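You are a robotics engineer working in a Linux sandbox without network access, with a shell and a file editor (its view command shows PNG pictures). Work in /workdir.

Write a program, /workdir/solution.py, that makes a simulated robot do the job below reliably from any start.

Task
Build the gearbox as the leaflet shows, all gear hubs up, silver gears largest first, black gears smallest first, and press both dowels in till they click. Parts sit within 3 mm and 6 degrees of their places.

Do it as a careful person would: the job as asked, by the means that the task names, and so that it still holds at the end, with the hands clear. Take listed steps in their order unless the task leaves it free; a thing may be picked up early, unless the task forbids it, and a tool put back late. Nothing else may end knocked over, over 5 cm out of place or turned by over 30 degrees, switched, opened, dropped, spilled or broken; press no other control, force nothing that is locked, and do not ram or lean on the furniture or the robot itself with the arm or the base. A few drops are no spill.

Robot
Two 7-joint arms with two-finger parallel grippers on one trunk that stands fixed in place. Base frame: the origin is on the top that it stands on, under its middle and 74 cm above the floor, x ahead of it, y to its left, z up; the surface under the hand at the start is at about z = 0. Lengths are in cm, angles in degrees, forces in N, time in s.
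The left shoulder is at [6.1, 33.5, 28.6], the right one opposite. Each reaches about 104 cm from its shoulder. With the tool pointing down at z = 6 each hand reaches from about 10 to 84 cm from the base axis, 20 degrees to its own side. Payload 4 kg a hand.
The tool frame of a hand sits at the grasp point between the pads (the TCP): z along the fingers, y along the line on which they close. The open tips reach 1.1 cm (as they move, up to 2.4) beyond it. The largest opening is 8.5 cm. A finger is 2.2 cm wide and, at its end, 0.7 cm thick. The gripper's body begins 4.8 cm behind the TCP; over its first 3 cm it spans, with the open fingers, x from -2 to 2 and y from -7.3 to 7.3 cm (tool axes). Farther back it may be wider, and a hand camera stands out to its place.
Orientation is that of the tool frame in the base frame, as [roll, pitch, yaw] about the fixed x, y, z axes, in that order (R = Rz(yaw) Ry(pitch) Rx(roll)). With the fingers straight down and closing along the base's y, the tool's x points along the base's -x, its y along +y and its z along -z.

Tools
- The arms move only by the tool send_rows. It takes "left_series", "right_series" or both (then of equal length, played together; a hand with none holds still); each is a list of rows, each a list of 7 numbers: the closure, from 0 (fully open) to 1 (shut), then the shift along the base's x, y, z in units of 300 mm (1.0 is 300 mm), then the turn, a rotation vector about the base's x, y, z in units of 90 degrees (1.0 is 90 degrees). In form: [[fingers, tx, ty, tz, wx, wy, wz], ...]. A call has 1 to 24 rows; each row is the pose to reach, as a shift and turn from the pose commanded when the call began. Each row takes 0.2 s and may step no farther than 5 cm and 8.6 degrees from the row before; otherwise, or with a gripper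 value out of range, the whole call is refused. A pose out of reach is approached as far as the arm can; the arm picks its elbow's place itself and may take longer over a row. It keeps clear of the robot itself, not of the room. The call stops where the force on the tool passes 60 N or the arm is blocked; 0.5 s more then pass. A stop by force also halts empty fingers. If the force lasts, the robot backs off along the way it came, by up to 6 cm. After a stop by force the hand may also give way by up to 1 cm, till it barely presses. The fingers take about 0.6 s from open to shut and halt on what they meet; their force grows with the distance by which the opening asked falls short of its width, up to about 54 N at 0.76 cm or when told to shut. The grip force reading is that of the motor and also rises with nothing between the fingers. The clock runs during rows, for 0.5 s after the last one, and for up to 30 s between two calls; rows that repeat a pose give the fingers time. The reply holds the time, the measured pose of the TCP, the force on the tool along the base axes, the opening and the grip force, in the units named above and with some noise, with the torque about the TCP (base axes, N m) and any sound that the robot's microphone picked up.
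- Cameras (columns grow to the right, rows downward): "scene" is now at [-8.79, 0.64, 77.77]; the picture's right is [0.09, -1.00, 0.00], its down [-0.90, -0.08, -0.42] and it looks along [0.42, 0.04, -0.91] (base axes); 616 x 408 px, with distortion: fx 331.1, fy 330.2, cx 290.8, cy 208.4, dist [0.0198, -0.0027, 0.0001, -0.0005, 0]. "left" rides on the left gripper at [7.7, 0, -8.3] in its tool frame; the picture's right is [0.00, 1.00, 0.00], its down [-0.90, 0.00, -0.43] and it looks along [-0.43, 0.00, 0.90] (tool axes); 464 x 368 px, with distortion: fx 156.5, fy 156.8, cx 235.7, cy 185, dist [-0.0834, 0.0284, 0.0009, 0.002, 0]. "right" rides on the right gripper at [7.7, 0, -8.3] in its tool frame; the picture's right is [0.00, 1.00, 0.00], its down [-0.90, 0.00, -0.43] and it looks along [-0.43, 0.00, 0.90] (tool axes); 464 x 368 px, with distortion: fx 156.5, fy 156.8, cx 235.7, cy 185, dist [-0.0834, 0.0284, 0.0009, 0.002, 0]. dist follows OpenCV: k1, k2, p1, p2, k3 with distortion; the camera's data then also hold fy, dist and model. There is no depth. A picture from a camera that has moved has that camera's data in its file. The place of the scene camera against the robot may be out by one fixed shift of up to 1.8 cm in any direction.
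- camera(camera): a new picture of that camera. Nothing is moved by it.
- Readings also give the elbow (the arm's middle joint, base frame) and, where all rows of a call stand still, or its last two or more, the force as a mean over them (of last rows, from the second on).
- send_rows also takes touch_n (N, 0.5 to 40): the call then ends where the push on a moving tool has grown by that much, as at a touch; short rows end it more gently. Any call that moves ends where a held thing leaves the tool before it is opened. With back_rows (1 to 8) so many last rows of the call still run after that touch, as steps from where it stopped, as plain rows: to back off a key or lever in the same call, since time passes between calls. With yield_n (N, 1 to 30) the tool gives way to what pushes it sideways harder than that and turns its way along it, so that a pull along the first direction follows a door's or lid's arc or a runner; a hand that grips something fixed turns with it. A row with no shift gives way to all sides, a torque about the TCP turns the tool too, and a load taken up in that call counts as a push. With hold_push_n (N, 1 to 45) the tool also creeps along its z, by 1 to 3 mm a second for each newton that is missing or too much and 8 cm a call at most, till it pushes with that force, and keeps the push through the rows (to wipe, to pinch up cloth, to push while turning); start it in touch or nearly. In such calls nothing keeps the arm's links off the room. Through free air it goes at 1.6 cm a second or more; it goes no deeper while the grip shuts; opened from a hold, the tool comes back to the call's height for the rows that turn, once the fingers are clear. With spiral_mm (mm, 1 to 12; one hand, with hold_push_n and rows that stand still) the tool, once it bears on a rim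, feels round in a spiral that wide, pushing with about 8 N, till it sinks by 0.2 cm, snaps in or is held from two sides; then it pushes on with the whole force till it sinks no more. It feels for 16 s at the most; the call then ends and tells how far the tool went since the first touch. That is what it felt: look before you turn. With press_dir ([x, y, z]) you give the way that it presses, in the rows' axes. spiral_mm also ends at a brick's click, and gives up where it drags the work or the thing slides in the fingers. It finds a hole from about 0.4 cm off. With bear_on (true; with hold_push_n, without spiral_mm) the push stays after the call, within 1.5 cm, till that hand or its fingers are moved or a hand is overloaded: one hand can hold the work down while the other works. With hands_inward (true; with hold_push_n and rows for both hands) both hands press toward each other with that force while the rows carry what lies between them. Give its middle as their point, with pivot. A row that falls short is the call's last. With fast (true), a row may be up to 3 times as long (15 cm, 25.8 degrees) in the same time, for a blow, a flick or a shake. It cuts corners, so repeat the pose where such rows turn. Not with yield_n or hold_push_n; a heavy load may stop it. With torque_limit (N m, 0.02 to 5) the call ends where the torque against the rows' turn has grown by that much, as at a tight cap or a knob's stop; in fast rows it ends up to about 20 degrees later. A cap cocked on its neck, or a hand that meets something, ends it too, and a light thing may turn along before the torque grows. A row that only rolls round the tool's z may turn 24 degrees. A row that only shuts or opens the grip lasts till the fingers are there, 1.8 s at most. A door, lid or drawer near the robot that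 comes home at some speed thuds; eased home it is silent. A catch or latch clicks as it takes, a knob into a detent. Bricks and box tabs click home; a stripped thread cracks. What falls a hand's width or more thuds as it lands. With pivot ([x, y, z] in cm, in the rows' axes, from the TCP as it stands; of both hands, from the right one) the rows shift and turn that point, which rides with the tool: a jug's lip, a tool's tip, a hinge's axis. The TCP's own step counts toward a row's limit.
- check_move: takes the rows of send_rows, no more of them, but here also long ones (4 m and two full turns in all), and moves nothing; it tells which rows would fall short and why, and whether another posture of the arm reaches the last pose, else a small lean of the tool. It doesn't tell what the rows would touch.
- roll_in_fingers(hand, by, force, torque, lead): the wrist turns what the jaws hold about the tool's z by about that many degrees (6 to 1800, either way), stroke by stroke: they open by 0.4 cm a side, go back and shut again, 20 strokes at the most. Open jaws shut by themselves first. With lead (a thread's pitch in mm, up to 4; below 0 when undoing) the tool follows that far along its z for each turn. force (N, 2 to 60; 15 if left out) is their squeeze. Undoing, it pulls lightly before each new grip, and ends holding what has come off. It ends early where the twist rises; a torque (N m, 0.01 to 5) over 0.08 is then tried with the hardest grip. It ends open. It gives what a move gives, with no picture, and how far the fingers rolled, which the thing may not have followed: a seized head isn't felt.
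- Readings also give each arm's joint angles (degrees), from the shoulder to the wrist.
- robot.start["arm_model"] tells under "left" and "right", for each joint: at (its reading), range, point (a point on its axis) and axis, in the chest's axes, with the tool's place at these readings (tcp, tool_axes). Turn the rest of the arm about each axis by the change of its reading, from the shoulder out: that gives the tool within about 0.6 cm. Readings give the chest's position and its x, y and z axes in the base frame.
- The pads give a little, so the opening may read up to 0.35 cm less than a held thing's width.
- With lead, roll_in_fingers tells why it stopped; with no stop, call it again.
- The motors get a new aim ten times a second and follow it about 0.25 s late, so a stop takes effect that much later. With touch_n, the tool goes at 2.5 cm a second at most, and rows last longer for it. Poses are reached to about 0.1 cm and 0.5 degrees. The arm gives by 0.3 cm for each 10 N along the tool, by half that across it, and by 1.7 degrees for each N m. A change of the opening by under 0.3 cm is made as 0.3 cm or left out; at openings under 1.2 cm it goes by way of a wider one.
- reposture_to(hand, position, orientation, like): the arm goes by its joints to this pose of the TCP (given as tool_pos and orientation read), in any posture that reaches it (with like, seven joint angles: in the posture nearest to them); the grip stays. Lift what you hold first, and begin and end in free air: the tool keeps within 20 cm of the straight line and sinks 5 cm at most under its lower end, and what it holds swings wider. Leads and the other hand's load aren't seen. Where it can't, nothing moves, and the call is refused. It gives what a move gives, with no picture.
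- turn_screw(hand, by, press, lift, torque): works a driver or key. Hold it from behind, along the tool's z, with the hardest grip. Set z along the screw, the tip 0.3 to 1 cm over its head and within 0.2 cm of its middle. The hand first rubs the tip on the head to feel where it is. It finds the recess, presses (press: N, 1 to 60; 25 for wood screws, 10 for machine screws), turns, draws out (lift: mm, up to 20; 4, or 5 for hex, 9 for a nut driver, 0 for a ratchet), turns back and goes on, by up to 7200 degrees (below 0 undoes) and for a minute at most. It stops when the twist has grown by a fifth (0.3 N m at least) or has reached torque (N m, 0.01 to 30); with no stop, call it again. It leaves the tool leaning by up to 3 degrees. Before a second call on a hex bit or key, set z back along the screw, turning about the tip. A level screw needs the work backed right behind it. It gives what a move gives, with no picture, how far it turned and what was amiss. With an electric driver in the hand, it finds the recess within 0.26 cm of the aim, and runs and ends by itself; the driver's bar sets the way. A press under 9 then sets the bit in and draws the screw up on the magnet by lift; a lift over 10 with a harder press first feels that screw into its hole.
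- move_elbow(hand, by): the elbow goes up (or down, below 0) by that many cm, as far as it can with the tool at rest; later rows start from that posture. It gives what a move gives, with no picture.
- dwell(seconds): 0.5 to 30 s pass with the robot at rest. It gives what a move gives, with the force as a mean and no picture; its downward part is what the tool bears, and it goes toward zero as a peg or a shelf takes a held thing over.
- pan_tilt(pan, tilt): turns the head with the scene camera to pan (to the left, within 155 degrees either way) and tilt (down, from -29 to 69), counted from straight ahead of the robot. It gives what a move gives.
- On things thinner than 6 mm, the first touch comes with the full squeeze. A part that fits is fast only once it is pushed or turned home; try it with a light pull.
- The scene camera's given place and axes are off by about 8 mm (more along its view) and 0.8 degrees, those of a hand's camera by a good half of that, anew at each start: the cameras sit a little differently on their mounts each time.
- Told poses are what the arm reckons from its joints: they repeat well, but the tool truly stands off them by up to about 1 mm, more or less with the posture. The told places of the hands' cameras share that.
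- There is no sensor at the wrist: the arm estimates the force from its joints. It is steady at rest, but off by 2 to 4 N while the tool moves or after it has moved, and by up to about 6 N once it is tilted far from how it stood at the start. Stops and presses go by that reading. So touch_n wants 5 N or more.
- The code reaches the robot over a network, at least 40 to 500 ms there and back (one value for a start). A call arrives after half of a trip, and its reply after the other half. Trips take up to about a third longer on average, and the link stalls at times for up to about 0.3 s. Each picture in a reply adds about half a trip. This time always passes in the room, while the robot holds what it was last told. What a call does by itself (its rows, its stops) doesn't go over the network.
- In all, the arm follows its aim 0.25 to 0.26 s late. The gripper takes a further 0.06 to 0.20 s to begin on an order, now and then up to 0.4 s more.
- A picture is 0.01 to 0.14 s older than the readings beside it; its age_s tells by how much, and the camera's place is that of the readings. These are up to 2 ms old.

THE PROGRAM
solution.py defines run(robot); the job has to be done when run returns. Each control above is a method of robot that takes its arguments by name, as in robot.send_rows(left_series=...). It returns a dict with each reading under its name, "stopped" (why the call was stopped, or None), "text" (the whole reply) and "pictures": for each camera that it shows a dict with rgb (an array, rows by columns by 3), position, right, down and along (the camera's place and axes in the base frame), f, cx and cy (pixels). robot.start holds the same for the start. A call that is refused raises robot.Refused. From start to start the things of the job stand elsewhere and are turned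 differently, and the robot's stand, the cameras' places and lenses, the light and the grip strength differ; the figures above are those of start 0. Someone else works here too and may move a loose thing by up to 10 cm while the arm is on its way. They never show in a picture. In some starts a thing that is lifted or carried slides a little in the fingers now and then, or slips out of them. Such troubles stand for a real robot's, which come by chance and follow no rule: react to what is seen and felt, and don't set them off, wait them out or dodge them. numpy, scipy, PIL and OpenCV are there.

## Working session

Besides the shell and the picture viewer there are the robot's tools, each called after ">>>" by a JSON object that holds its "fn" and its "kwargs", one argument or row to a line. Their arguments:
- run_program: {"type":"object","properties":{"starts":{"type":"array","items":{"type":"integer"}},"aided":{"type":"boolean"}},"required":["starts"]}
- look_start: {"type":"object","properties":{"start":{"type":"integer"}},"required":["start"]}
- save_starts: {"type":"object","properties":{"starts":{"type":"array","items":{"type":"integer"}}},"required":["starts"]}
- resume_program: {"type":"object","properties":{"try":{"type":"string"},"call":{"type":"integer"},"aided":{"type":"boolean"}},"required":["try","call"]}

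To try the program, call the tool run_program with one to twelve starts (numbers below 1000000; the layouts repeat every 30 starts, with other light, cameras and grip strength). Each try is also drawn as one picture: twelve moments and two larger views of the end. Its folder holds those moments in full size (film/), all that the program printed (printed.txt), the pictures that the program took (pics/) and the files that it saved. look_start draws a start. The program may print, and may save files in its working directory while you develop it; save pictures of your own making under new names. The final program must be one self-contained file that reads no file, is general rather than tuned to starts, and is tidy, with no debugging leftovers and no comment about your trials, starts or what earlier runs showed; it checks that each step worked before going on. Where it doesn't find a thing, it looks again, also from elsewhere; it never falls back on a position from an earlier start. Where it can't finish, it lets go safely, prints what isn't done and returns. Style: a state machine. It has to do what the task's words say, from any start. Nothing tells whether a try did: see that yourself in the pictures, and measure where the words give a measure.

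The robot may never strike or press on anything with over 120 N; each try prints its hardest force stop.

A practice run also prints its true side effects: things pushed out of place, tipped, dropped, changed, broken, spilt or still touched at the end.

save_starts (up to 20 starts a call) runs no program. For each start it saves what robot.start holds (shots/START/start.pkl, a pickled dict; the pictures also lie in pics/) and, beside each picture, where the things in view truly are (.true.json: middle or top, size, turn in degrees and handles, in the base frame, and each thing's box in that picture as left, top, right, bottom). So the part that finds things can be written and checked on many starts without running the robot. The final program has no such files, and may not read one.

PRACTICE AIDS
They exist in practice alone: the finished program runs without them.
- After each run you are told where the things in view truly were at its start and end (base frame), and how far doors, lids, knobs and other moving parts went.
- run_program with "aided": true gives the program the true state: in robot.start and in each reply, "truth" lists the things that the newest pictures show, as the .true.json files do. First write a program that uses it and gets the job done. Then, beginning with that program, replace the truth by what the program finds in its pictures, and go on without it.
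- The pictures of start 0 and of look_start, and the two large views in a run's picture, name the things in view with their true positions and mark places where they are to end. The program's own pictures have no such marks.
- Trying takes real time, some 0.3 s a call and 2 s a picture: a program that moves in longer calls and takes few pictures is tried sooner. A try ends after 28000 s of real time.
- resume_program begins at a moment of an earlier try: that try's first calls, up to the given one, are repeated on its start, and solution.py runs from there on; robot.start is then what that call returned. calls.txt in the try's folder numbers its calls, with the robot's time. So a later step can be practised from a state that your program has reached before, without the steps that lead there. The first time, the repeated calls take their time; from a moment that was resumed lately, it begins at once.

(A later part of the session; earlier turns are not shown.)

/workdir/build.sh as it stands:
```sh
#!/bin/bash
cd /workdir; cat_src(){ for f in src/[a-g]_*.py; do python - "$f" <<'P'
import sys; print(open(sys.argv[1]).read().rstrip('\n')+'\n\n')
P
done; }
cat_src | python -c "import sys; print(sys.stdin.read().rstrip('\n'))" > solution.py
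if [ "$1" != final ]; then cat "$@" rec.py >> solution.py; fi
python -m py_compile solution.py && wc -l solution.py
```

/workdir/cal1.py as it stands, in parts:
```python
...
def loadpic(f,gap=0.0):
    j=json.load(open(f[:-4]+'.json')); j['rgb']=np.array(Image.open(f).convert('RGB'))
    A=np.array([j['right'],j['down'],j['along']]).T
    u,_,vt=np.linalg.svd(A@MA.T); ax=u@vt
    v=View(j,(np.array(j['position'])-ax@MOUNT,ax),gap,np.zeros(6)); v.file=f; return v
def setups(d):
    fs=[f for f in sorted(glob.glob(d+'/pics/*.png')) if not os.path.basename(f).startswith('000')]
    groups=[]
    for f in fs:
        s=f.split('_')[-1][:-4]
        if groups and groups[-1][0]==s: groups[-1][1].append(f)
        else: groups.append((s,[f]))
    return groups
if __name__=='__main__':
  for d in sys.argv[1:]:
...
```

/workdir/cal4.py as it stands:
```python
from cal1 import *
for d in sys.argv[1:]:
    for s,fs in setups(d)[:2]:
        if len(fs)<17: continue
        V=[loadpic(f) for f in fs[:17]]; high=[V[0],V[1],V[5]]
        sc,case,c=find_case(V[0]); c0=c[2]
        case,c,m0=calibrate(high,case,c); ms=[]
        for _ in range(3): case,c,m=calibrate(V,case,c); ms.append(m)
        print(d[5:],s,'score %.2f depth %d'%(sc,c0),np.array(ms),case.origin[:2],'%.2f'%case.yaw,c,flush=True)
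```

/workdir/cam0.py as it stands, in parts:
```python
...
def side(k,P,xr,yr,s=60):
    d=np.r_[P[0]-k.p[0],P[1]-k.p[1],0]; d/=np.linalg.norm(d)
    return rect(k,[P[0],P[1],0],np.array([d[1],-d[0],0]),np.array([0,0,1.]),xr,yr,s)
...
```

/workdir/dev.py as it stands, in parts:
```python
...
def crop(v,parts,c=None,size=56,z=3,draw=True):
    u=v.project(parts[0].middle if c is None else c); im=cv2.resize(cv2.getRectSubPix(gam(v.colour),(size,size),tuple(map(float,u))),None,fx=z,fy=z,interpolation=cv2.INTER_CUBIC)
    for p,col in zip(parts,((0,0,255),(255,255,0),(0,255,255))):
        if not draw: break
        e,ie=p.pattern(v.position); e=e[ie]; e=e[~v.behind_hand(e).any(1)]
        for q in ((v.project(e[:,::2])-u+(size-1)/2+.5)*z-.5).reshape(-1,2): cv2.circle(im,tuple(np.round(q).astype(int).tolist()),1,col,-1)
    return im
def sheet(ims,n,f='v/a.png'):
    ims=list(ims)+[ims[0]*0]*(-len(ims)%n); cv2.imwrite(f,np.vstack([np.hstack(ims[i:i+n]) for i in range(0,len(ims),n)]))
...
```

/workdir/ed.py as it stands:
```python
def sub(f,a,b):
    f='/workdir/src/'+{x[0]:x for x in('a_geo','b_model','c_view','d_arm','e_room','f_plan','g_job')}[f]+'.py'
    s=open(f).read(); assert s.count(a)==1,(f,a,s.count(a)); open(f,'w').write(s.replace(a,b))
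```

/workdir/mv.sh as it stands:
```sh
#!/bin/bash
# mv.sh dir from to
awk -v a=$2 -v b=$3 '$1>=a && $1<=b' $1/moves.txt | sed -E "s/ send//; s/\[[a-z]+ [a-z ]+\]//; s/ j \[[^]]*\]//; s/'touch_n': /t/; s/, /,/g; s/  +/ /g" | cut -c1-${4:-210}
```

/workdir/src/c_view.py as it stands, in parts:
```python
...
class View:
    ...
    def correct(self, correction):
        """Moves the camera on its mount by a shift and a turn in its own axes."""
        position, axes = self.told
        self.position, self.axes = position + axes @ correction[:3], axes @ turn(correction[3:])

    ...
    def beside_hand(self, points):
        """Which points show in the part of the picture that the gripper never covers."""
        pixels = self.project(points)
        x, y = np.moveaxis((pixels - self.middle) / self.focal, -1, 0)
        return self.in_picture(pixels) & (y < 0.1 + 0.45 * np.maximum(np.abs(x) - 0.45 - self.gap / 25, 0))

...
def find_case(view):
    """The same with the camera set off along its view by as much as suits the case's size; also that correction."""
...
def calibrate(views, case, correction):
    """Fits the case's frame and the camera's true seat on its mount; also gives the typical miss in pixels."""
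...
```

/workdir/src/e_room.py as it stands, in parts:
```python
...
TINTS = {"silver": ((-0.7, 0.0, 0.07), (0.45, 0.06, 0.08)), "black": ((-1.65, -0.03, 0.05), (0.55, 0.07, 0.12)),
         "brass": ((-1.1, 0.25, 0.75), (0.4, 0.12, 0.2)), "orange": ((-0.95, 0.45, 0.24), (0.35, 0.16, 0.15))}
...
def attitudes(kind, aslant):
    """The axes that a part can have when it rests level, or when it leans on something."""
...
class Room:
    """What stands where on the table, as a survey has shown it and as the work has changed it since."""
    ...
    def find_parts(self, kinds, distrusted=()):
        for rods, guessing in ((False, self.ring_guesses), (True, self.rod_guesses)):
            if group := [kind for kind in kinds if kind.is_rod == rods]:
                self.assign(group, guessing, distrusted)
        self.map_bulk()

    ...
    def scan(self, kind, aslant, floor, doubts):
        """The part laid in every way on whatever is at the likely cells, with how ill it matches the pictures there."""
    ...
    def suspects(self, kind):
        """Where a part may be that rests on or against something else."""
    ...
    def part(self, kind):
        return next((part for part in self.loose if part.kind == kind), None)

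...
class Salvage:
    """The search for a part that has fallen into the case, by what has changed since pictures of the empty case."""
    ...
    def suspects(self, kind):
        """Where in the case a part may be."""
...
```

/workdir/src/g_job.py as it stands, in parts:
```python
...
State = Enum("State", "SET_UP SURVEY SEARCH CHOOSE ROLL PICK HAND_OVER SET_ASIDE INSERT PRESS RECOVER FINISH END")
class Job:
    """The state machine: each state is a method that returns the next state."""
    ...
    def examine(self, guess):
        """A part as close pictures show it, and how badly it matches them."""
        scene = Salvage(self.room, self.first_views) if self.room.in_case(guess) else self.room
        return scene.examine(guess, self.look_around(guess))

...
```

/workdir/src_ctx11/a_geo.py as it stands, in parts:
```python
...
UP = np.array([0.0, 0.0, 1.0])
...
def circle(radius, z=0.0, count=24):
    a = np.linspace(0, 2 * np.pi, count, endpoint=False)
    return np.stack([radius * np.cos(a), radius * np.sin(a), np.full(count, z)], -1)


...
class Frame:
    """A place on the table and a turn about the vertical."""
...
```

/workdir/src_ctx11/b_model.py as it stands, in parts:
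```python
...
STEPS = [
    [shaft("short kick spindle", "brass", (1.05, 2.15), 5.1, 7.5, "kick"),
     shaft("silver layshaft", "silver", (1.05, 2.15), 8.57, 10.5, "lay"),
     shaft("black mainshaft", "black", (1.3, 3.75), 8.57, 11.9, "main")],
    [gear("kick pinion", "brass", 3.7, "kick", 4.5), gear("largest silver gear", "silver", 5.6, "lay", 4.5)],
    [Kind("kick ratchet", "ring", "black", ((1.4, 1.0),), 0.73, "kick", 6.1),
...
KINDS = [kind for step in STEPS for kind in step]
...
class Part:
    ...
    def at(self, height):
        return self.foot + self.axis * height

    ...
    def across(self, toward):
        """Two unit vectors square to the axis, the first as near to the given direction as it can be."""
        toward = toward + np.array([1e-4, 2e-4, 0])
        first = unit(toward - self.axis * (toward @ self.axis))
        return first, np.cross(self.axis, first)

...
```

```bash
cd /workdir && cat > l257.py <<'P'
from cal1 import *
num=lambda f:int(os.path.basename(f).split('_')[0])
def loadall(d):
    G=setups(d); cal={}; first=[]
    for s,fs in G:
        if s not in cal and len(fs)>=17:
            V=[loadpic(f) for f in fs[:17]]; sc,case,c=find_case(V[0]); case,c,_=calibrate([V[0],V[1],V[5]],case,c)
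            for _ in range(2): case,c,m=calibrate(V,case,c)
            cal[s]=c; first+=V
    def get(a,b):
        out=[]
        for f in sorted([f for s,g in G for f in g],key=num):
            if a<=num(f)<=b:
                v=loadpic(f); v.side=f.split('_')[-1][:-4]; v.correct(cal[v.side]); v.n=num(f); out.append(v)
        return out
    return case,first,get
if __name__=='__main__':
    case,first,get=loadall('runs/065_start257'); print(case)
    V=get(440,900); print([(v.n,v.side[0]) for v in V]); p=np.array([41.5,-.7,1.6])
    W=[v for v in V if v.beside_hand(p) and np.linalg.norm(v.position-p)<36]; ims=[]
    for v in W[:32]:
        im=crop(v,[],p,size=48,z=4,draw=False); cv2.putText(im,str(v.n),(4,16),0,.5,(0,255,255),1); ims.append(im)
    sheet(ims,8)
P
python l257.py
```

```text
Frame(origin=array([33.59, -2.8 ,  0.  ]), yaw=np.float64(0.059645376638318086))
[(441, 'r'), (443, 'r'), (446, 'r'), (448, 'r'), (450, 'r'), (457, 'l'), (459, 'l'), (461, 'l'), (463, 'l'), (465, 'l'), (467, 'l'), (469, 'l'), (471, 'l'), (474, 'l'), (476, 'l'), (478, 'l'), (483, 'r'), (485, 'r'), (487, 'r'), (502, 'r'), (504, 'r'), (506, 'r'), (508, 'r'), (510, 'r'), (512, 'r'), (514, 'r'), (516, 'r'), (519, 'r'), (521, 'r'), (523, 'r'), (530, 'l'), (532, 'l'), (534, 'l'), (536, 'l'), (538, 'l'), (540, 'l'), (542, 'l'), (544, 'l'), (546, 'l'), (548, 'l'), (550, 'l'), (556, 'r'), (558, 'r'), (560, 'r'), (565, 'r'), (570, 'r'), (609, 'r'), (611, 'r'), (613, 'r'), (615, 'r'), (617, 'r'), (619, 'r'), (621, 'r'), (623, 'r'), (625, 'r'), (627, 'r'), (629, 'r'), (636, 'l'), (639, 'l'), (641, 'l'), (643, 'l'), (645, 'l'), (647, 'l'), (649, 'l'), (651, 'l'), (653, 'l'), (655, 'l'), (657, 'l'), (665, 'r'), (667, 'r'), (669, 'r'), (671, 'r'), (673, 'r'), (675, 'r'), (677, 'r'), (679, 'r'),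 (681, 'r'), (683, 'r'), (685, 'r'), (692, 'l'), (694, 'l'), (696, 'l'), (698, 'l'), (700, 'l'), (702, 'l'), (705, 'l'), (707, 'l'), (709, 'l'), (711, 'l'), (713, 'l'), (720, 'r'), (722, 'r'), (724, 'r'), (726, 'r'), (729, 'r'), (731, 'r'), (733, 'r'), (735, 'r'), (737, 'r'), (739, 'r'), (741, 'r'), (748, 'l'), (750, 'l'), (752, 'l'), (754, 'l'), (756, 'l'), (758, 'l'), (760, 'l'), (762, 'l'), (764, 'l'), (766, 'l'), (768, 'l')]
```

View /workdir/v/a.png

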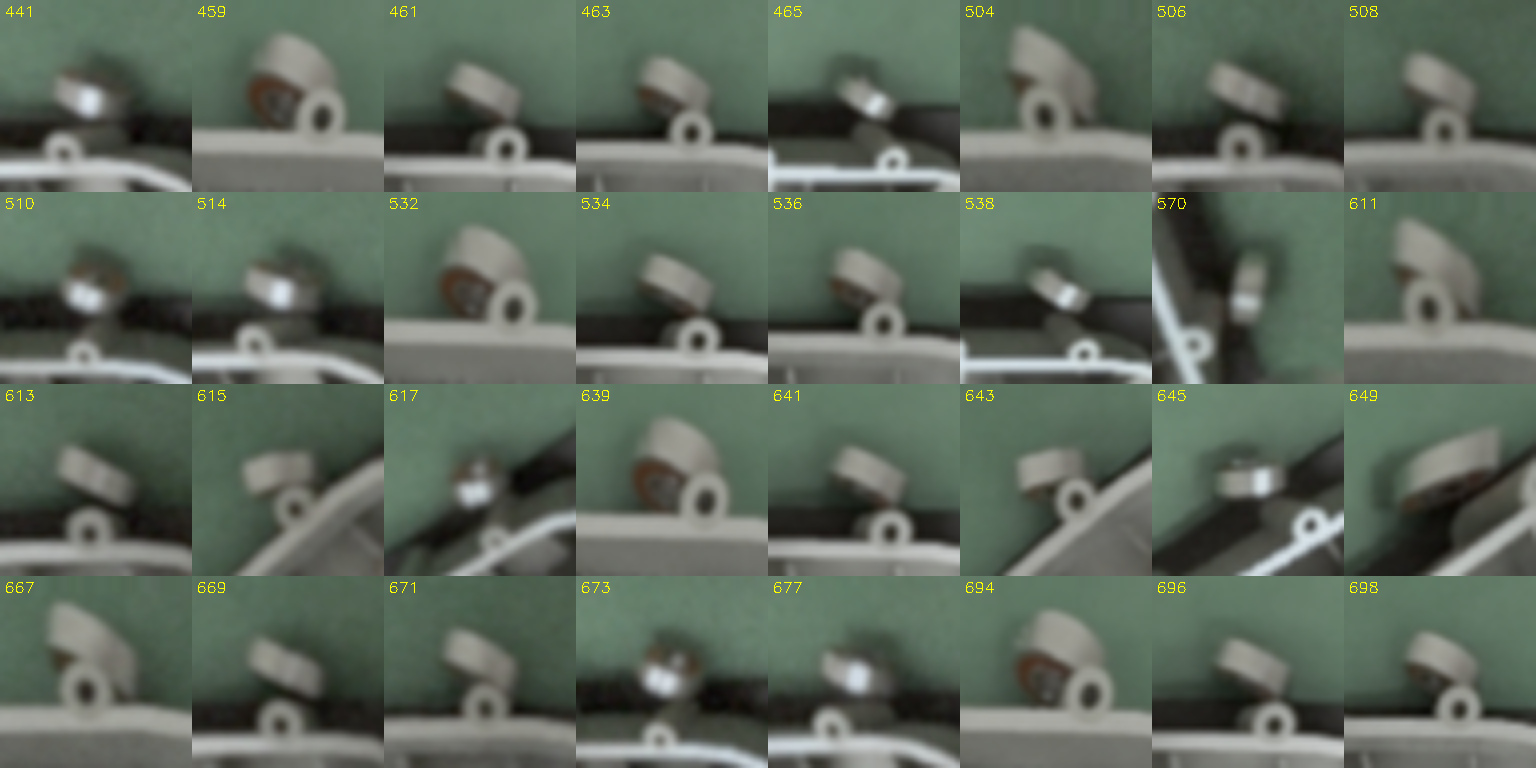

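```bash
cd /workdir && cp -r src src_v3 && cat > s257.py <<'P'
from l257 import *
case,first,get=loadall('runs/065_start257'); true=np.array([41.5,-.7,1.6])
bear=[k for k in KINDS if k.form=='bearing']; fitted=[k for k in KINDS if k.form not in('bearing','dowel')]+bear[:1]; kind=bear[1]
spans=[(502,550),(609,657),(665,713),(720,768)]
for a,b in [spans[int(i)] for i in sys.argv[1:]]:
    t=time.process_time(); R=Room(get(a,b),case,fitted); R.find_parts([k for k in KINDS if k not in fitted])
    print(a,[(p.kind.name,p.middle) for p in R.loose])
    base=list(R.views)
    for g in list(R.suspects(kind)):
        R.views=list(base); p,c=R.examine(g,get(570,570)+get(649,649)+get(510,510))
        print('  suspect',g.middle,g.axis,'->',p.middle,p.axis,'%.2f'%c,'TRUE' if np.linalg.norm(p.middle-true)<.8 else '',flush=True)
    print('  cpu %.0f'%(time.process_time()-t))
P
echo BEFORE; (python s257.py 0 > a.out 2>&1 &); python s257.py 1; cat a.out
python - <<'P'
from ed import sub
sub('b', '''    @property
    def is_flat(self):
''', '''    @property
    def is_on_edge(self):
        return not self.kind.is_rod and bool(abs(self.axis[2]) < 0.3)

    @property
    def is_flat(self):
''')
sub('e', '''    radii = (0.48,) if kind.is_rod''', '''    if part.is_on_edge:
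        return part.at(0.5) + circle(kind.radius)[np.arange(-2, 3), :2] @ np.array(part.across(UP))
    radii = (0.48,) if kind.is_rod''')
sub('e', '''    """How far tones are from that of the part's kind; 0 where they may well be that."""
    due, spread = TINTS[part.kind.colour]
''', '''    """How far tones are from that of the part's kind, or of a bearing's steel rim; 0 where they may well be that."""
    due, spread = TINTS["silver" if part.is_on_edge and part.kind.form == "bearing" else part.kind.colour]
''')
sub('e', '''def attitudes(kind, aslant):
    """The axes that a part can have when it rests level, or when it leans on something."""
    step = min(math.degrees(0.4 / max(kind.length / 2, kind.radius)), 15) * (1 + aslant)
    tilts = np.arange(step, 180 - step / 2, step) if aslant else [0, 180] + [90 - kind.lying_slope] * kind.is_rod
''', '''def attitudes(kind, rest):
    """The axes that a part can have when it rests "level", "aslant" on something, or as a disc "on edge"."""
    step = min(math.degrees(0.4 / max(kind.length / 2, kind.radius)), 15) * (1 + (rest == "aslant"))
    tilts = {"level": [0, 180] + [90 - kind.lying_slope] * kind.is_rod, "on edge": [90] * (not kind.is_rod),
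             "aslant": np.arange(step, 180 - step / 2, step)}[rest]
''')
sub('e', '''    def scan(self, kind, aslant, floor, doubts):''', '''    def scan(self, kind, rest, floor, doubts):''')
sub('e', '''        every = 1 if kind.form == "dowel" and not aslant else 2
''', '''        aslant = rest == "aslant"
        every = 1 if kind.form == "dowel" and not aslant else 2
''')
sub('e', '''            for axis in attitudes(kind, aslant):''', '''            for axis in attitudes(kind, rest):''')
sub('e', '''        for aslant in (False, True):
            guesses, judged = [], []
            for _, guess in sorted(self.scan(kind, aslant, floor, doubts), key=cost_of):''', '''        for rest in ("level", "aslant", "on edge"):
            guesses, judged = [], []
            for _, guess in sorted(self.scan(kind, rest, floor, doubts), key=cost_of):''')
sub('e', '''attitudes(kind, False) + attitudes(kind, True)''', '''attitudes(kind, "level") + attitudes(kind, "aslant")''')
sub('e', '''        """Where a part may be that rests on or against something else."""''', '''        """Where a part may be that rests on or against something else, or stands on its edge."""''')
P
awk 'length>120' src/*.py; echo AFTER; (python s257.py 0 2 > a.out 2>&1 &); python s257.py 1 3; sleep 8; cat a.out
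```

```text
BEFORE
609 [('hollow dowel', array([ 17.62, -13.29,   0.6 ])), ('hollow dowel', array([ 36.2 , -22.39,   0.6 ]))]
  cpu 200
502 [('sealed bearing', array([ 52.27, -31.37,   0.5 ])), ('hollow dowel', array([ 36.24, -22.46,   0.6 ])), ('hollow dowel', array([ 17.47, -13.31,   0.6 ]))]
  cpu 197
AFTER
609 [('hollow dowel', array([ 17.62, -13.29,   0.6 ])), ('hollow dowel', array([ 36.2 , -22.39,   0.6 ]))]
  suspect [41.47 -0.81  1.77] [-0.9   0.43  0.06] -> [41.64 -0.8   1.58] [-0.9   0.43 -0.04] -0.42 TRUE
  suspect [27.55  3.09  2.74] [-1.   -0.    0.06] -> [27.48  2.56  2.22] [-1.    0.06  0.05] -0.17 
  suspect [ 28.6  -11.52   1.78] [ 0.11 -0.99  0.08] -> [ 28.59 -11.53   1.78] [ 0.11 -0.99  0.09] -0.24 
  suspect [41.74 -0.73  2.14] [-0.92  0.37 -0.12] -> [41.64 -0.79  1.57] [-0.9   0.44 -0.04] -0.42 TRUE
  suspect [27.38  0.22  2.42] [ 1.   -0.08  0.  ] -> [27.17 -0.99  1.63] [ 0.99 -0.04 -0.15] -0.09 
  suspect [ 28.11 -11.03   1.47] [-0.97  0.24  0.03] -> [ 28.11 -11.03   1.44] [-0.97  0.24  0.04] -0.17 
Still running in the background as job /tmp/bash_jobs.1000/63d58ac86bdf (pid 24629).
```

```bash
cd /workdir && sleep 240; cat /tmp/bash_jobs.1000/63d58ac86bdf/stdout | sed -n '/AFTER/,$p'; echo; cat a.out; ls runs/065_start257/pics | grep png | awk -F_ '$1>380 && $1<460' | tr '\n' ' '; sed -n 365,425p runs/065_start257/calls.txt | tr '\n' ';'; python cal4.py runs/065_start257
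```

```text
AFTER
609 [('hollow dowel', array([ 17.62, -13.29,   0.6 ])), ('hollow dowel', array([ 36.2 , -22.39,   0.6 ]))]
  suspect [41.47 -0.81  1.77] [-0.9   0.43  0.06] -> [41.64 -0.8   1.58] [-0.9   0.43 -0.04] -0.42 TRUE
  suspect [27.55  3.09  2.74] [-1.   -0.    0.06] -> [27.48  2.56  2.22] [-1.    0.06  0.05] -0.17 
  suspect [ 28.6  -11.52   1.78] [ 0.11 -0.99  0.08] -> [ 28.59 -11.53   1.78] [ 0.11 -0.99  0.09] -0.24 
  suspect [41.74 -0.73  2.14] [-0.92  0.37 -0.12] -> [41.64 -0.79  1.57] [-0.9   0.44 -0.04] -0.42 TRUE
  suspect [27.38  0.22  2.42] [ 1.   -0.08  0.  ] -> [27.17 -0.99  1.63] [ 0.99 -0.04 -0.15] -0.09 
  suspect [ 28.11 -11.03   1.47] [-0.97  0.24  0.03] -> [ 28.11 -11.03   1.44] [-0.97  0.24  0.04] -0.17 
  cpu 223
720 [('hollow dowel', array([ 36.22, -22.44,   0.6 ])), ('hollow dowel', array([ 17.61, -13.29,   0.6 ]))]
  suspect [41.72 -0.71  1.99] [ 0.91 -0.4   0.1 ] -> [41.7  -0.69  2.03] [ 0.9  -0.42  0.09] -0.42 TRUE
  suspect [27.25  0.79  2.58] [-0.99  0.03  0.16] -> [27.3   1.92  2.73] [-0.99 -0.01  0.14] -0.24 
  suspect [27.23 -6.17  2.44] [-0.99 -0.03  0.13] -> [27.23 -6.17  2.44] [-0.99 -0.03  0.13] -0.22 
  suspect [41.57 -0.94  1.57] [ 0.89 -0.46  0.  ] -> [41.7  -0.7   2.01] [ 0.91 -0.4   0.09] -0.42 TRUE
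  suspect [27.42  0.9   2.42] [-1.    0.08  0.  ] -> [27.2   0.68  2.05] [-0.99  0.03  0.13] -0.16 
  suspect [28.01 -1.33  2.42] [ 1.   -0.09  0.  ] -> [28.1  -1.45  3.36] [ 0.98 -0.12 -0.13] -0.07 
  cpu 210
502 [('sealed bearing', array([ 52.27, -31.37,   0.5 ])), ('hollow dowel', array([ 36.24, -22.46,   0.6 ])), ('hollow dowel', array([ 17.47, -13.31,   0.6 ]))]
  suspect [41.56 -0.71  1.92] [-0.91  0.41  0.08] -> [41.54 -0.75  1.69] [-0.89  0.44  0.07] -0.44 TRUE
  suspect [27.25  3.28  2.47] [-0.99 -0.06  0.14] -> [27.2   2.81  1.24] [-0.99 -0.02  0.13] -0.04 
  suspect [41.72 -0.83  1.61] [-0.9   0.42 -0.09] -> [41.73 -0.67  2.17] [-0.9   0.43 -0.1 ] -0.43 TRUE
  suspect [27.39 -0.41  2.42] [-1.    0.02  0.  ] -> [28.  -1.1  2.7] [0. 0. 1.] 0.45 
  cpu 215
665 [('hollow dowel', array([ 17.51, -13.28,   0.6 ])), ('hollow dowel', array([ 36.18, -22.41,   0.6 ]))]
  suspect [41.73 -0.77  1.85] [ 0.91 -0.39  0.11] -> [41.76 -0.57  2.24] [ 0.91 -0.41  0.1 ] -0.42 TRUE
  suspect [27.54  3.36  2.02] [-0.99  0.11  0.05] -> [27.39  2.51  2.54] [-0.99  0.06  0.1 ] -0.20 
  suspect [41.69 -0.75  1.57] [-0.88  0.48  0.  ] -> [41.76 -0.57  2.27] [-0.91  0.4  -0.1 ] -0.42 TRUE
  suspect [27.37  0.64  2.42] [-1.    0.07  0.  ] -> [27.27  1.22  2.59] [-0.99  0.02  0.14] -0.10 
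  cpu 198

502 [('sealed bearing', array([ 52.27, -31.37,   0.5 ])), ('hollow dowel', array([ 36.24, -22.46,   0.6 ])), ('hollow dowel', array([ 17.47, -13.31,   0.6 ]))]
  suspect [41.56 -0.71  1.92] [-0.91  0.41  0.08] -> [41.54 -0.75  1.69] [-0.89  0.44  0.07] -0.44 TRUE
  suspect [27.25  3.28  2.47] [-0.99 -0.06  0.14] -> [27.2   2.81  1.24] [-0.99 -0.02  0.13] -0.04 
  suspect [41.72 -0.83  1.61] [-0.9   0.42 -0.09] -> [41.73 -0.67  2.17] [-0.9   0.43 -0.1 ] -0.43 TRUE
  suspect [27.39 -0.41  2.42] [-1.    0.02  0.  ] -> [28.  -1.1  2.7] [0. 0. 1.] 0.45 
  cpu 215
665 [('hollow dowel', array([ 17.51, -13.28,   0.6 ])), ('hollow dowel', array([ 36.18, -22.41,   0.6 ]))]
  suspect [41.73 -0.77  1.85] [ 0.91 -0.39  0.11] -> [41.76 -0.57  2.24] [ 0.91 -0.41  0.1 ] -0.42 TRUE
  suspect [27.54  3.36  2.02] [-0.99  0.11  0.05] -> [27.39  2.51  2.54] [-0.99  0.06  0.1 ] -0.20 
  suspect [41.69 -0.75  1.57] [-0.88  0.48  0.  ] -> [41.76 -0.57  2.27] [-0.91  0.4  -0.1 ] -0.42 TRUE
  suspect [27.37  0.64  2.42] [-1.    0.07  0.  ] -> [27.27  1.22  2.59] [-0.99  0.02  0.14] -0.10 
  cpu 198
388_left.png 400_right.png 411_right.png 420_right.png 429_right.png 431_right.png 433_right.png 435_right.png 437_right.png 439_right.png 441_right.png 443_right.png 446_right.png 448_right.png 450_right.png 457_left.png 459_left.png 365 734.5 s send_rows;366 737.5 s send_rows;367 739.1 s send_rows;368 740.3 s send_rows;369 741.9 s send_rows;370 743.1 s move_elbow;371 747.9 s send_rows;372 748.0 s camera;373 749.1 s send_rows;374 750.9 s send_rows;375 752.3 s send_rows;376 756.4 s send_rows;377 758.0 s send_rows;378 759.0 s send_rows;379 760.6 s send_rows;380 764.6 s send_rows;381 764.7 s camera;382 768.3 s send_rows;383 768.4 s camera;384 770.5 s send_rows;385 770.6 s camera;386 772.5 s send_rows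;387 772.6 s camera;388 775.5 s send_rows;389 775.5 s camera;390 778.6 s send_rows;391 778.7 s camera;392 781.2 s send_rows;393 781.3 s camera;394 784.6 s send_rows;395 784.6 s camera;396 788.1 s send_rows;397 788.2 s camera;398 791.3 s send_rows;399 791.4 s camera;400 794.3 s send_rows;401 794.4 s camera;402 797.0 s send_rows;403 798.0 s send_rows;404 800.0 s send_rows;405 800.9 s move_elbow;406 806.3 s send_rows;407 807.3 s send_rows;408 807.4 s camera;409 811.1 s send_rows;410 811.2 s camera;411 813.3 s send_rows;412 813.4 s camera;413 815.3 s send_rows;414 815.4 s camera;415 818.2 s send_rows;416 818.4 s camera;417 821.4 s send_rows;418 821.5 s camera;419 824.0 s send_rows;420 824.1 s camera;421 827.4 s send_rows;422 827.4 s camera;423 830.9 s send_rows;424 831.0 s camera;425 834.1 s send_rows;065_start257 left score 0.28 depth -1 [0.14 0.13 0.13] [33.54 -2.84] -0.07 [-0.13  0.18 -1.03  0.36  0.59 -0.27]
065_start257 right score 0.27 depth 0 [0.14 0.14 0.14] [33.59 -2.8 ] 0.05 [ 0.16 -0.46 -0.45 -0.11  0.48  0.11]
```

```bash
cd /workdir && cat > res257.py <<'P'

def _set_up(self):
    for arm, o, y, c in zip(self.arms, ([33.54, -2.84, 0], [33.59, -2.8, 0]), (-0.07, 0.05), ([-0.13, 0.18, -1.03, 0.36, 0.59, -0.27], [0.16, -0.46, -0.45, -0.11, 0.48, 0.11])):
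        arm.case, arm.correction = Frame(np.array(o), y), np.array(c)
    self.fitted = [k for k in KINDS if k.form not in ('bearing', 'dowel')]
    self.room = Room([], self.arms[0].case, self.fitted)
    self.kind = STEPS[5][0]
    return State.SURVEY
Job.set_up = _set_up
Salvage.suspects = lambda s, k: []
P
./build.sh res257.py
```

```text
2237 solution.py
```

>>> {"fn": "resume_program", "kwargs": {
  "try": "065_start257",
  "call": 403
}}

```text
start 257: the program ran to its end; ended at 2229 s after 569 calls; force stops 0; side effects: none; picture: runs/066_start257/film.png
truly, at the start (base frame, cm): black mainshaft middle [43.5, -22.2, 6.7], turned -89.0 degrees; silver layshaft middle [43.6, -27.2, 6.0], turned -89.0 degrees; short kick spindle middle [38.1, -16.8, 3.8], turned 101.0 degrees; largest silver gear middle [23.8, 35.6, 0.8], turned -50.0 degrees; large silver gear middle [36.3, 31.8, 0.8], turned 50.0 degrees; medium silver gear middle [48.6, 14.4, 0.8], turned 144.0 degrees; small silver gear middle [31.5, 24.1, 0.8], turned -26.0 degrees; small black gear middle [19.8, 8.7, 0.8], turned 142.0 degrees; medium black gear middle [38.7, 41.8, 0.8], turned -15.0 degrees; large black gear middle [47.8, 23.0, 0.8], turned 105.0 degrees; kick pinion middle [28.9, -26.5, 0.8], turned -175.0 degrees; kick ratchet middle [61.6, -28.5, 0.5], turned -158.0 degrees; sealed bearing middle [45.6, -6.8, 0.5], turned -30.0 degrees; sealed bearing middle [52.2, -31.4, 0.5], turned 118.0 degrees; hollow dowel middle [17.6, -13.3, 0.6], turned -163.0 degrees; hollow dowel middle [36.1, -22.4, 0.6], turned 107.0 degrees
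truly, at the end (base frame, cm): black mainshaft middle [33.5, 1.4, 8.3], turned -15.0 degrees; silver layshaft middle [33.5, -2.8, 7.6], turned -30.0 degrees; short kick spindle middle [31.9, -7.2, 6.1], turned 85.0 degrees; largest silver gear middle [33.5, -2.8, 5.3], turned -154.0 degrees; large silver gear middle [33.5, -2.8, 6.9], turned -43.0 degrees; medium silver gear middle [33.5, -2.8, 8.5], turned 99.0 degrees; small silver gear middle [33.5, -2.8, 10.1], turned 94.0 degrees; small black gear middle [33.5, 1.4, 6.9], turned -99.0 degrees; medium black gear middle [33.5, 1.4, 8.5], turned -121.0 degrees; large black gear middle [33.5, 1.4, 10.1], turned 89.0 degrees; kick pinion middle [31.9, -7.2, 5.3], turned -30.0 degrees; kick ratchet middle [31.9, -7.2, 6.6], turned -8.0 degrees; sealed bearing middle [35.1, -5.8, 3.8], turned -158.0 degrees; sealed bearing middle [33.5, 1.4, 11.4], turned -122.0 degrees; hollow dowel middle [17.6, -13.3, 0.6], turned -163.0 degrees; hollow dowel middle [36.1, -22.4, 0.6], turned 107.0 degrees
SET_ASIDE sealed bearing: it slipped out of the fingers
PRESS sealed bearing: it is not on its seat
PRESS sealed bearing: it is not on its seat
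CHOOSE sealed bearing: it is not in sight
CHOOSE sealed bearing: it is not in sight
CHOOSE sealed bearing: it is not in sight
Not fitted: sealed bearing (lay), hollow dowel (near boss), hollow dowel (far boss)
time 2228.7 calls 569 pics 191 cpu 1032 MB 642
```

```bash
cd /workdir && cp final_v3.py solution.py && d=$(ls -d runs/*_start257 | tail -1) && echo $d && grep NOTE $d/moves.txt | cut -c1-220
```

```text
runs/066_start257
53 NOTE found [('sealed bearing', [52.2, -31.3, 0.5]), ('hollow dowel', [36.2, -22.4, 0.6]), ('hollow dowel', [17.5, -13.2, 0.6])]
61 NOTE verify sealed bearing [ 52.21 -31.31   0.5 ] [0. 0. 1.] -> (array([ 52.21, -31.31,   0.5 ]), array([0., 0., 1.])) [-0.55 -0.54]
61 NOTE suspects sealed bearing 0 []
68 NOTE verify sealed bearing [41.69 -0.75  1.76] [ 0.91 -0.4   0.11] -> (array([41.53, -0.75,  1.66]), array([ 0.91, -0.42, -0.01])) [ 0.48 -0.39]
77 NOTE verify sealed bearing [41.52 -0.74  1.69] [-0.92  0.4   0.03] -> (array([41.54, -0.77,  1.63]), array([-0.92,  0.4 ,  0.01])) [ 0.28 -0.39]
88 NOTE verify sealed bearing [27.5   2.5   2.42] [ 1.   -0.01  0.  ] -> (array([27.39,  2.11,  3.87]), array([ 0.99, -0.02, -0.15])) [ 0.51 -0.1 ]
100 NOTE salvage sealed bearing [-5.48  2.43  2.42] -> [-5.48  2.43  2.42] [ 1.   -0.08  0.  ] 0.00
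104 NOTE confirm sealed bearing [ 52.21 -31.31   0.5 ] -> (array([-0.04, -0.11,  0.  ]), array([0., 0., 1.]))
146 NOTE confirm sealed bearing [41.53 -0.75  1.66] -> (array([0.05, 0.01, 0.  ]), array([ 0.92, -0.39, -0.01]))
203 NOTE found [('sealed bearing', [42.3, 6.3, 0.5]), ('hollow dowel', [36.2, -22.4, 0.6]), ('hollow dowel', [17.5, -13.2, 0.6])]
212 NOTE verify sealed bearing [42.31  6.33  0.5 ] [0. 0. 1.] -> (array([42.13,  6.35,  0.5 ]), array([0., 0., 1.])) [-0.51 -0.58]
216 NOTE confirm sealed bearing [42.13  6.35  0.5 ] -> (array([-0.51, -0.17,  0.  ]), array([0., 0., 1.]))
282 NOTE found [('hollow dowel', [36.2, -22.5, 0.6]), ('hollow dowel', [17.4, -13.2, 0.6])]
282 NOTE suspects sealed bearing 0 []
291 NOTE salvage sealed bearing [-2.9  16.06  5.11] -> [-2.9  16.06  5.11] [-0.6   0.76 -0.26] 0.00
300 NOTE verify sealed bearing [27.37  2.48  3.06] [-1.    0.02  0.09] -> (array([27.46,  2.1 ,  3.93]), array([-1.  ,  0.02,  0.1 ])) [ 0.84 -0.11]
308 NOTE salvage sealed bearing [-5.46  3.1   2.42] -> [-5.46  3.1   2.42] [ 1.   -0.06  0.  ] 0.00
370 NOTE found [('hollow dowel', [36.2, -22.5, 0.6]), ('hollow dowel', [17.6, -13.3, 0.6])]
370 NOTE suspects sealed bearing 0 []
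379 NOTE verify sealed bearing [27.54  2.7   4.11] [-0.99  0.08  0.08] -> (array([27.93,  1.95,  3.75]), array([-0.96,  0.06, -0.29])) [ 0.55 -0.02]
387 NOTE verify sealed bearing [27.27  1.06  3.47] [-0.99  0.04  0.14] -> (array([27.81,  1.  ,  3.91]), array([-0.95,  0.07, -0.3 ])) [0.65 0.39]
397 NOTE salvage sealed bearing [-5.57  1.98  2.53] -> [-5.57  1.98  2.53] [-1.    0.07  0.05] 0.00
409 NOTE verify sealed bearing [38.8  15.61  1.81] [-0.3   0.91  0.29] -> (array([39.82, 16.05,  1.61]), array([ 0.35,  0.91, -0.22])) [0.61 0.54]
462 NOTE found [('hollow dowel', [17.5, -13.2, 0.6]), ('hollow dowel', [36.1, -22.4, 0.6])]
462 NOTE suspects sealed bearing 0 []
471 NOTE verify sealed bearing [27.54  2.44  3.43] [-1.    0.    0.06] -> (array([27.46,  1.41,  3.62]), array([-1.  ,  0.06,  0.06])) [ 0.6 -0.2]
482 NOTE verify sealed bearing [ 28.51 -11.46   2.15] [ 0.09 -0.99  0.11] -> (array([ 28.18, -10.98,   1.9 ]), array([0., 0., 1.])) [0.36 0.81]
492 NOTE salvage sealed bearing [-3.86 -6.82  4.56] -> [-3.86 -6.82  4.56] [-0.66 -0.74  0.11] 0.00
546 NOTE found [('hollow dowel', [36.2, -22.4, 0.6]), ('hollow dowel', [17.5, -13.2, 0.6])]
546 NOTE suspects sealed bearing 0 []
555 NOTE verify sealed bearing [27.39  2.53  2.88] [-1.    0.03  0.09] -> (array([27.46,  1.99,  3.82]), array([-0.99,  0.03,  0.1 ])) [ 0.55 -0.16]
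565 NOTE verify sealed bearing [ 27.34 -10.82   1.32] [ 0.95  0.24 -0.2 ] -> (array([ 27.81, -11.8 ,  -0.03]), array([0.82, 0.55, 0.14])) [0.94 0.51]
```

```bash
cd /workdir && ./mv.sh runs/066_start257 144 156 190; echo ...; ./mv.sh runs/066_start257 212 233 230; grep -n "PIC" runs/066_start257/moves.txt | awk -F: '{print $2}' | awk '$1>=205 && $1<=240'
```

```text
144 1147.9 pick.travel r [42.5,-1.19,7.39] [180,12,-25] F [-2.3,0.0,-1.4] gap 4.63 
145 1149.1 pick.travel r [42.51,-1.17,7.42] [-180,12,-25] F [-2.5,0.2,-1.5] gap 4.63 
146 PIC 40 pick
146 NOTE confirm sealed bearing [41.53 -0.75 1.66] -> (array([0.05,0.01,0. ]),array([ 0.92,-0.39,-0.01]))
147 1150.5 pick r [42.61,-1.12,6.9] [-180,12,-23] F [-1.0,2.0,-1.6] gap 4.63 
148 1152.9 pick r {t8} [42.6,-1.15,3.28] [-180,12,-23] F [-1.7,2.9,-0.3] gap 4.63 
149 1154.5 pick.take_hold r [42.62,-1.14,3.29] [-180,12,-23] F [-1.7,3.1,-0.2] gap 3.2 
150 1156.9 set_aside.travel r [43.55,7.0,9.82] [180,2,8] F [-0.8,1.0,-0.8] gap 0.0 foot 8.00 ['stopped in row 8 (right hand): the held thing left the tool']
151 1158.5 recover r [43.56,7.03,9.85] [-180,2,8] F [-1.2,1.4,-1.0] gap 4.76 
152 1159.9 survey.tour r [43.55,6.94,22.05] [-180,2,8] F [-0.5,1.6,-2.1] gap 4.76 
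153 1161.5 survey.tour r [43.55,6.94,22.0] [-180,2,8] F [-0.9,1.7,-2.1] gap 0.0 
154 1165.4 survey.tour.look_from r [10.97,-8.02,21.99] [-180,20,80] F [0.7,0.2,0.1] gap 0.0 
155 PIC 41 survey.tour.look_from
156 1169.2 survey.tour.look_from r [21.9,-5.81,20.0] [180,0,0] F [-0.5,1.3,-1.3] gap 0.0 
...
212 PIC 65 search.examine.look_around
212 NOTE verify sealed bearing [42.31 6.33 0.5 ] [0. 0. 1.] -> (array([42.13, 6.35, 0.5 ]),array([0.,0.,1.])) [-0.51 -0.58]
213 1270.6 pick l [42.35,6.35,5.6] [180,0,0] F [-0.8,-0.8,1.7] gap 4.24 
214 1272.2 pick.travel l move [42.37,6.35,5.6] [180,0,0] F [-0.8,-2.2,0.1] gap 4.24 ['left hand out of reach,approached as far as the arm can: row 1']
215 1275.0 pick.travel l [42.64,6.33,5.22] [-180,24,0] F [0.4,-2.4,2.2] gap 4.24 
216 PIC 66 pick
216 NOTE confirm sealed bearing [42.13 6.35 0.5 ] -> (array([-0.51,-0.17, 0. ]),array([0.,0.,1.]))
217 1276.2 pick l [42.15,6.17,4.69] [-180,24,0] F [1.3,-0.2,2.2] gap 4.24 
218 1278.0 pick l {t8} [42.14,6.19,2.79] [-180,24,0] F [-0.7,-1.1,1.3] gap 4.24 
219 1279.5 pick.take_hold l [42.15,6.18,2.81] [-180,24,0] F [-0.4,-1.2,1.6] gap 3.17 
220 1284.1 insert.travel l [45.2,-3.33,17.0] [180,24,-75] F [0.2,-2.0,0.9] gap 3.17 foot 14.24 
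221 PIC 67 insert.has_slid
222 1287.2 insert.travel l [33.73,-3.38,17.01] [180,24,-75] F [0.8,-1.7,1.2] gap 3.17 foot 14.25 
223 1289.0 insert l {t8} [33.7,-3.27,15.04] [180,24,-75] F [-0.3,-1.0,1.2] gap 3.17 foot 12.28 ['stopped in row 1 (left hand)']
224 1290.5 insert l {t22} [33.72,-3.39,14.68] [180,24,-75] F [-0.7,-2.0,3.5] gap 3.17 foot 11.92 ['stopped in row 2 (left hand)']
225 1291.9 press l [33.72,-3.39,14.68] [180,24,-75] F [-0.6,-1.8,3.4] gap 4.24 
226 1292.9 press l [33.72,-3.36,17.89] [180,24,-75] F [0.3,-1.1,-0.2] gap 4.24 
227 1294.3 press l [33.73,-3.36,17.91] [180,24,-75] F [0.4,-1.1,-0.3] gap 1.64 
228 1297.2 press.travel l [33.56,-2.86,17.83] [180,0,-75] F [0.9,-1.6,0.4] gap 1.64 
229 1299.7 press l {t8} [33.63,-2.89,13.89] [180,0,-75] F [-0.8,-1.8,1.4] gap 1.64 
230 1300.7 press l [33.62,-2.91,17.81] [180,0,-75] F [-0.5,-0.5,0.9] gap 1.64 
231 1302.3 recover l [33.62,-2.91,17.8] [180,0,-75] F [-0.5,-0.5,1.1] gap 4.24 
232 1303.3 survey.tour l [33.59,-2.91,21.99] [180,0,-75] F [-1.5,-3.2,1.1] gap 4.24 
233 1305.0 survey.tour l [33.6,-2.93,22.01] [180,0,-75] F [-1.5,-3.3,1.5] gap 0.0 
208 PIC 63 search.examine.look_around
210 PIC 64 search.examine.look_around
212 PIC 65 search.examine.look_around
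216 PIC 66 pick
221 PIC 67 insert.has_slid
235 PIC 68 survey.tour.look_from
237 PIC 69 survey.tour.look_from
239 PIC 70 survey.tour.look_from
```

```bash
cd /workdir && ls && wc -l src/*.py solution.py && cat build.sh && diff -rq src src_v3; cmp solution.py final_v3.py
```

```text
__pycache__
a.out
a.txt
b.out
b.txt
build.sh
cache
cal1.py
cal2.py
cal3.py
cal4.py
cam0.py
cases.pk
chaos.py
chaos2.py
chaos3.py
dev.py
diag.py
dow.pk
e1.py
e2.py
e3.py
e4.py
e5.py
e6.py
e7.py
ed.py
ex.py
fin.py
final_v1.py
final_v2.py
final_v3.py
fk.py
fk2.py
fk3.py
fk4.py
fk5.py
fk6.py
fk7.py
h.py
h2.py
h3.py
h4.py
h5.py
h6.py
h7.py
hubs.py
hubs2.py
ic.py
ic2.py
ic3.py
ic4.py
ic5.py
ic6.py
ic7.py
ic8.py
l257.py
lib0.py
lib1.py
log.sh
m1.py
m10.py
m11.py
m12.py
m13.py
m14.py
m15.py
m2.py
m2a.txt
m2b.txt
m3.py
m4.py
m5.py
m6.py
m7.py
m8.py
m9.py
mv.sh
only_survey.py
pics
pp.py
q1.py
q2.py
q3.py
q4.py
q5.py
rec.py
res257.py
runs
s1.py
s257.py
setA
setAll
setB
shots
show_start.py
solution.py
src
src_ctx10
src_ctx11
src_ctx3
src_ctx4
src_ctx6a
src_ctx7
src_ctx8
src_ctx9
src_v3
start0
survey_t.py
t.py
t1.py
t2.py
t3.py
t4.py
t5.out
t5.py
t6.py
tab.py
tp.py
tp2.py
tp3.py
u1.py
u10.py
u11.py
u2.py
u3.py
u4.py
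u5.py
u6.py
u7.py
u8.py
u9.py
unused.py
v
w1.py
w2.py
w3.py
w4.py
w5.py
w6.py
w7.py
w8.py
wu.py
x1.py
x2.py
x3.py
x4.py
y1.py
y2.py
y3.py
y4.py
y5.py
y6.py
z1.py
z2.py
z3.py
   109 src/a_geo.py
   263 src/b_model.py
   249 src/c_view.py
   198 src/d_arm.py
   522 src/e_room.py
   252 src/f_plan.py
   566 src/g_job.py
  2155 solution.py
  4314 total
#!/bin/bash
cd /workdir; cat_src(){ for f in src/[a-g]_*.py; do python - "$f" <<'P'
import sys; print(open(sys.argv[1]).read().rstrip('\n')+'\n\n')
P
done; }
cat_src | python -c "import sys; print(sys.stdin.read().rstrip('\n'))" > solution.py
if [ "$1" != final ]; then cat "$@" rec.py >> solution.py; fi
python -m py_compile solution.py && wc -l solution.py
Files src/b_model.py and src_v3/b_model.py differ
Files src/e_room.py and src_v3/e_room.py differ
```

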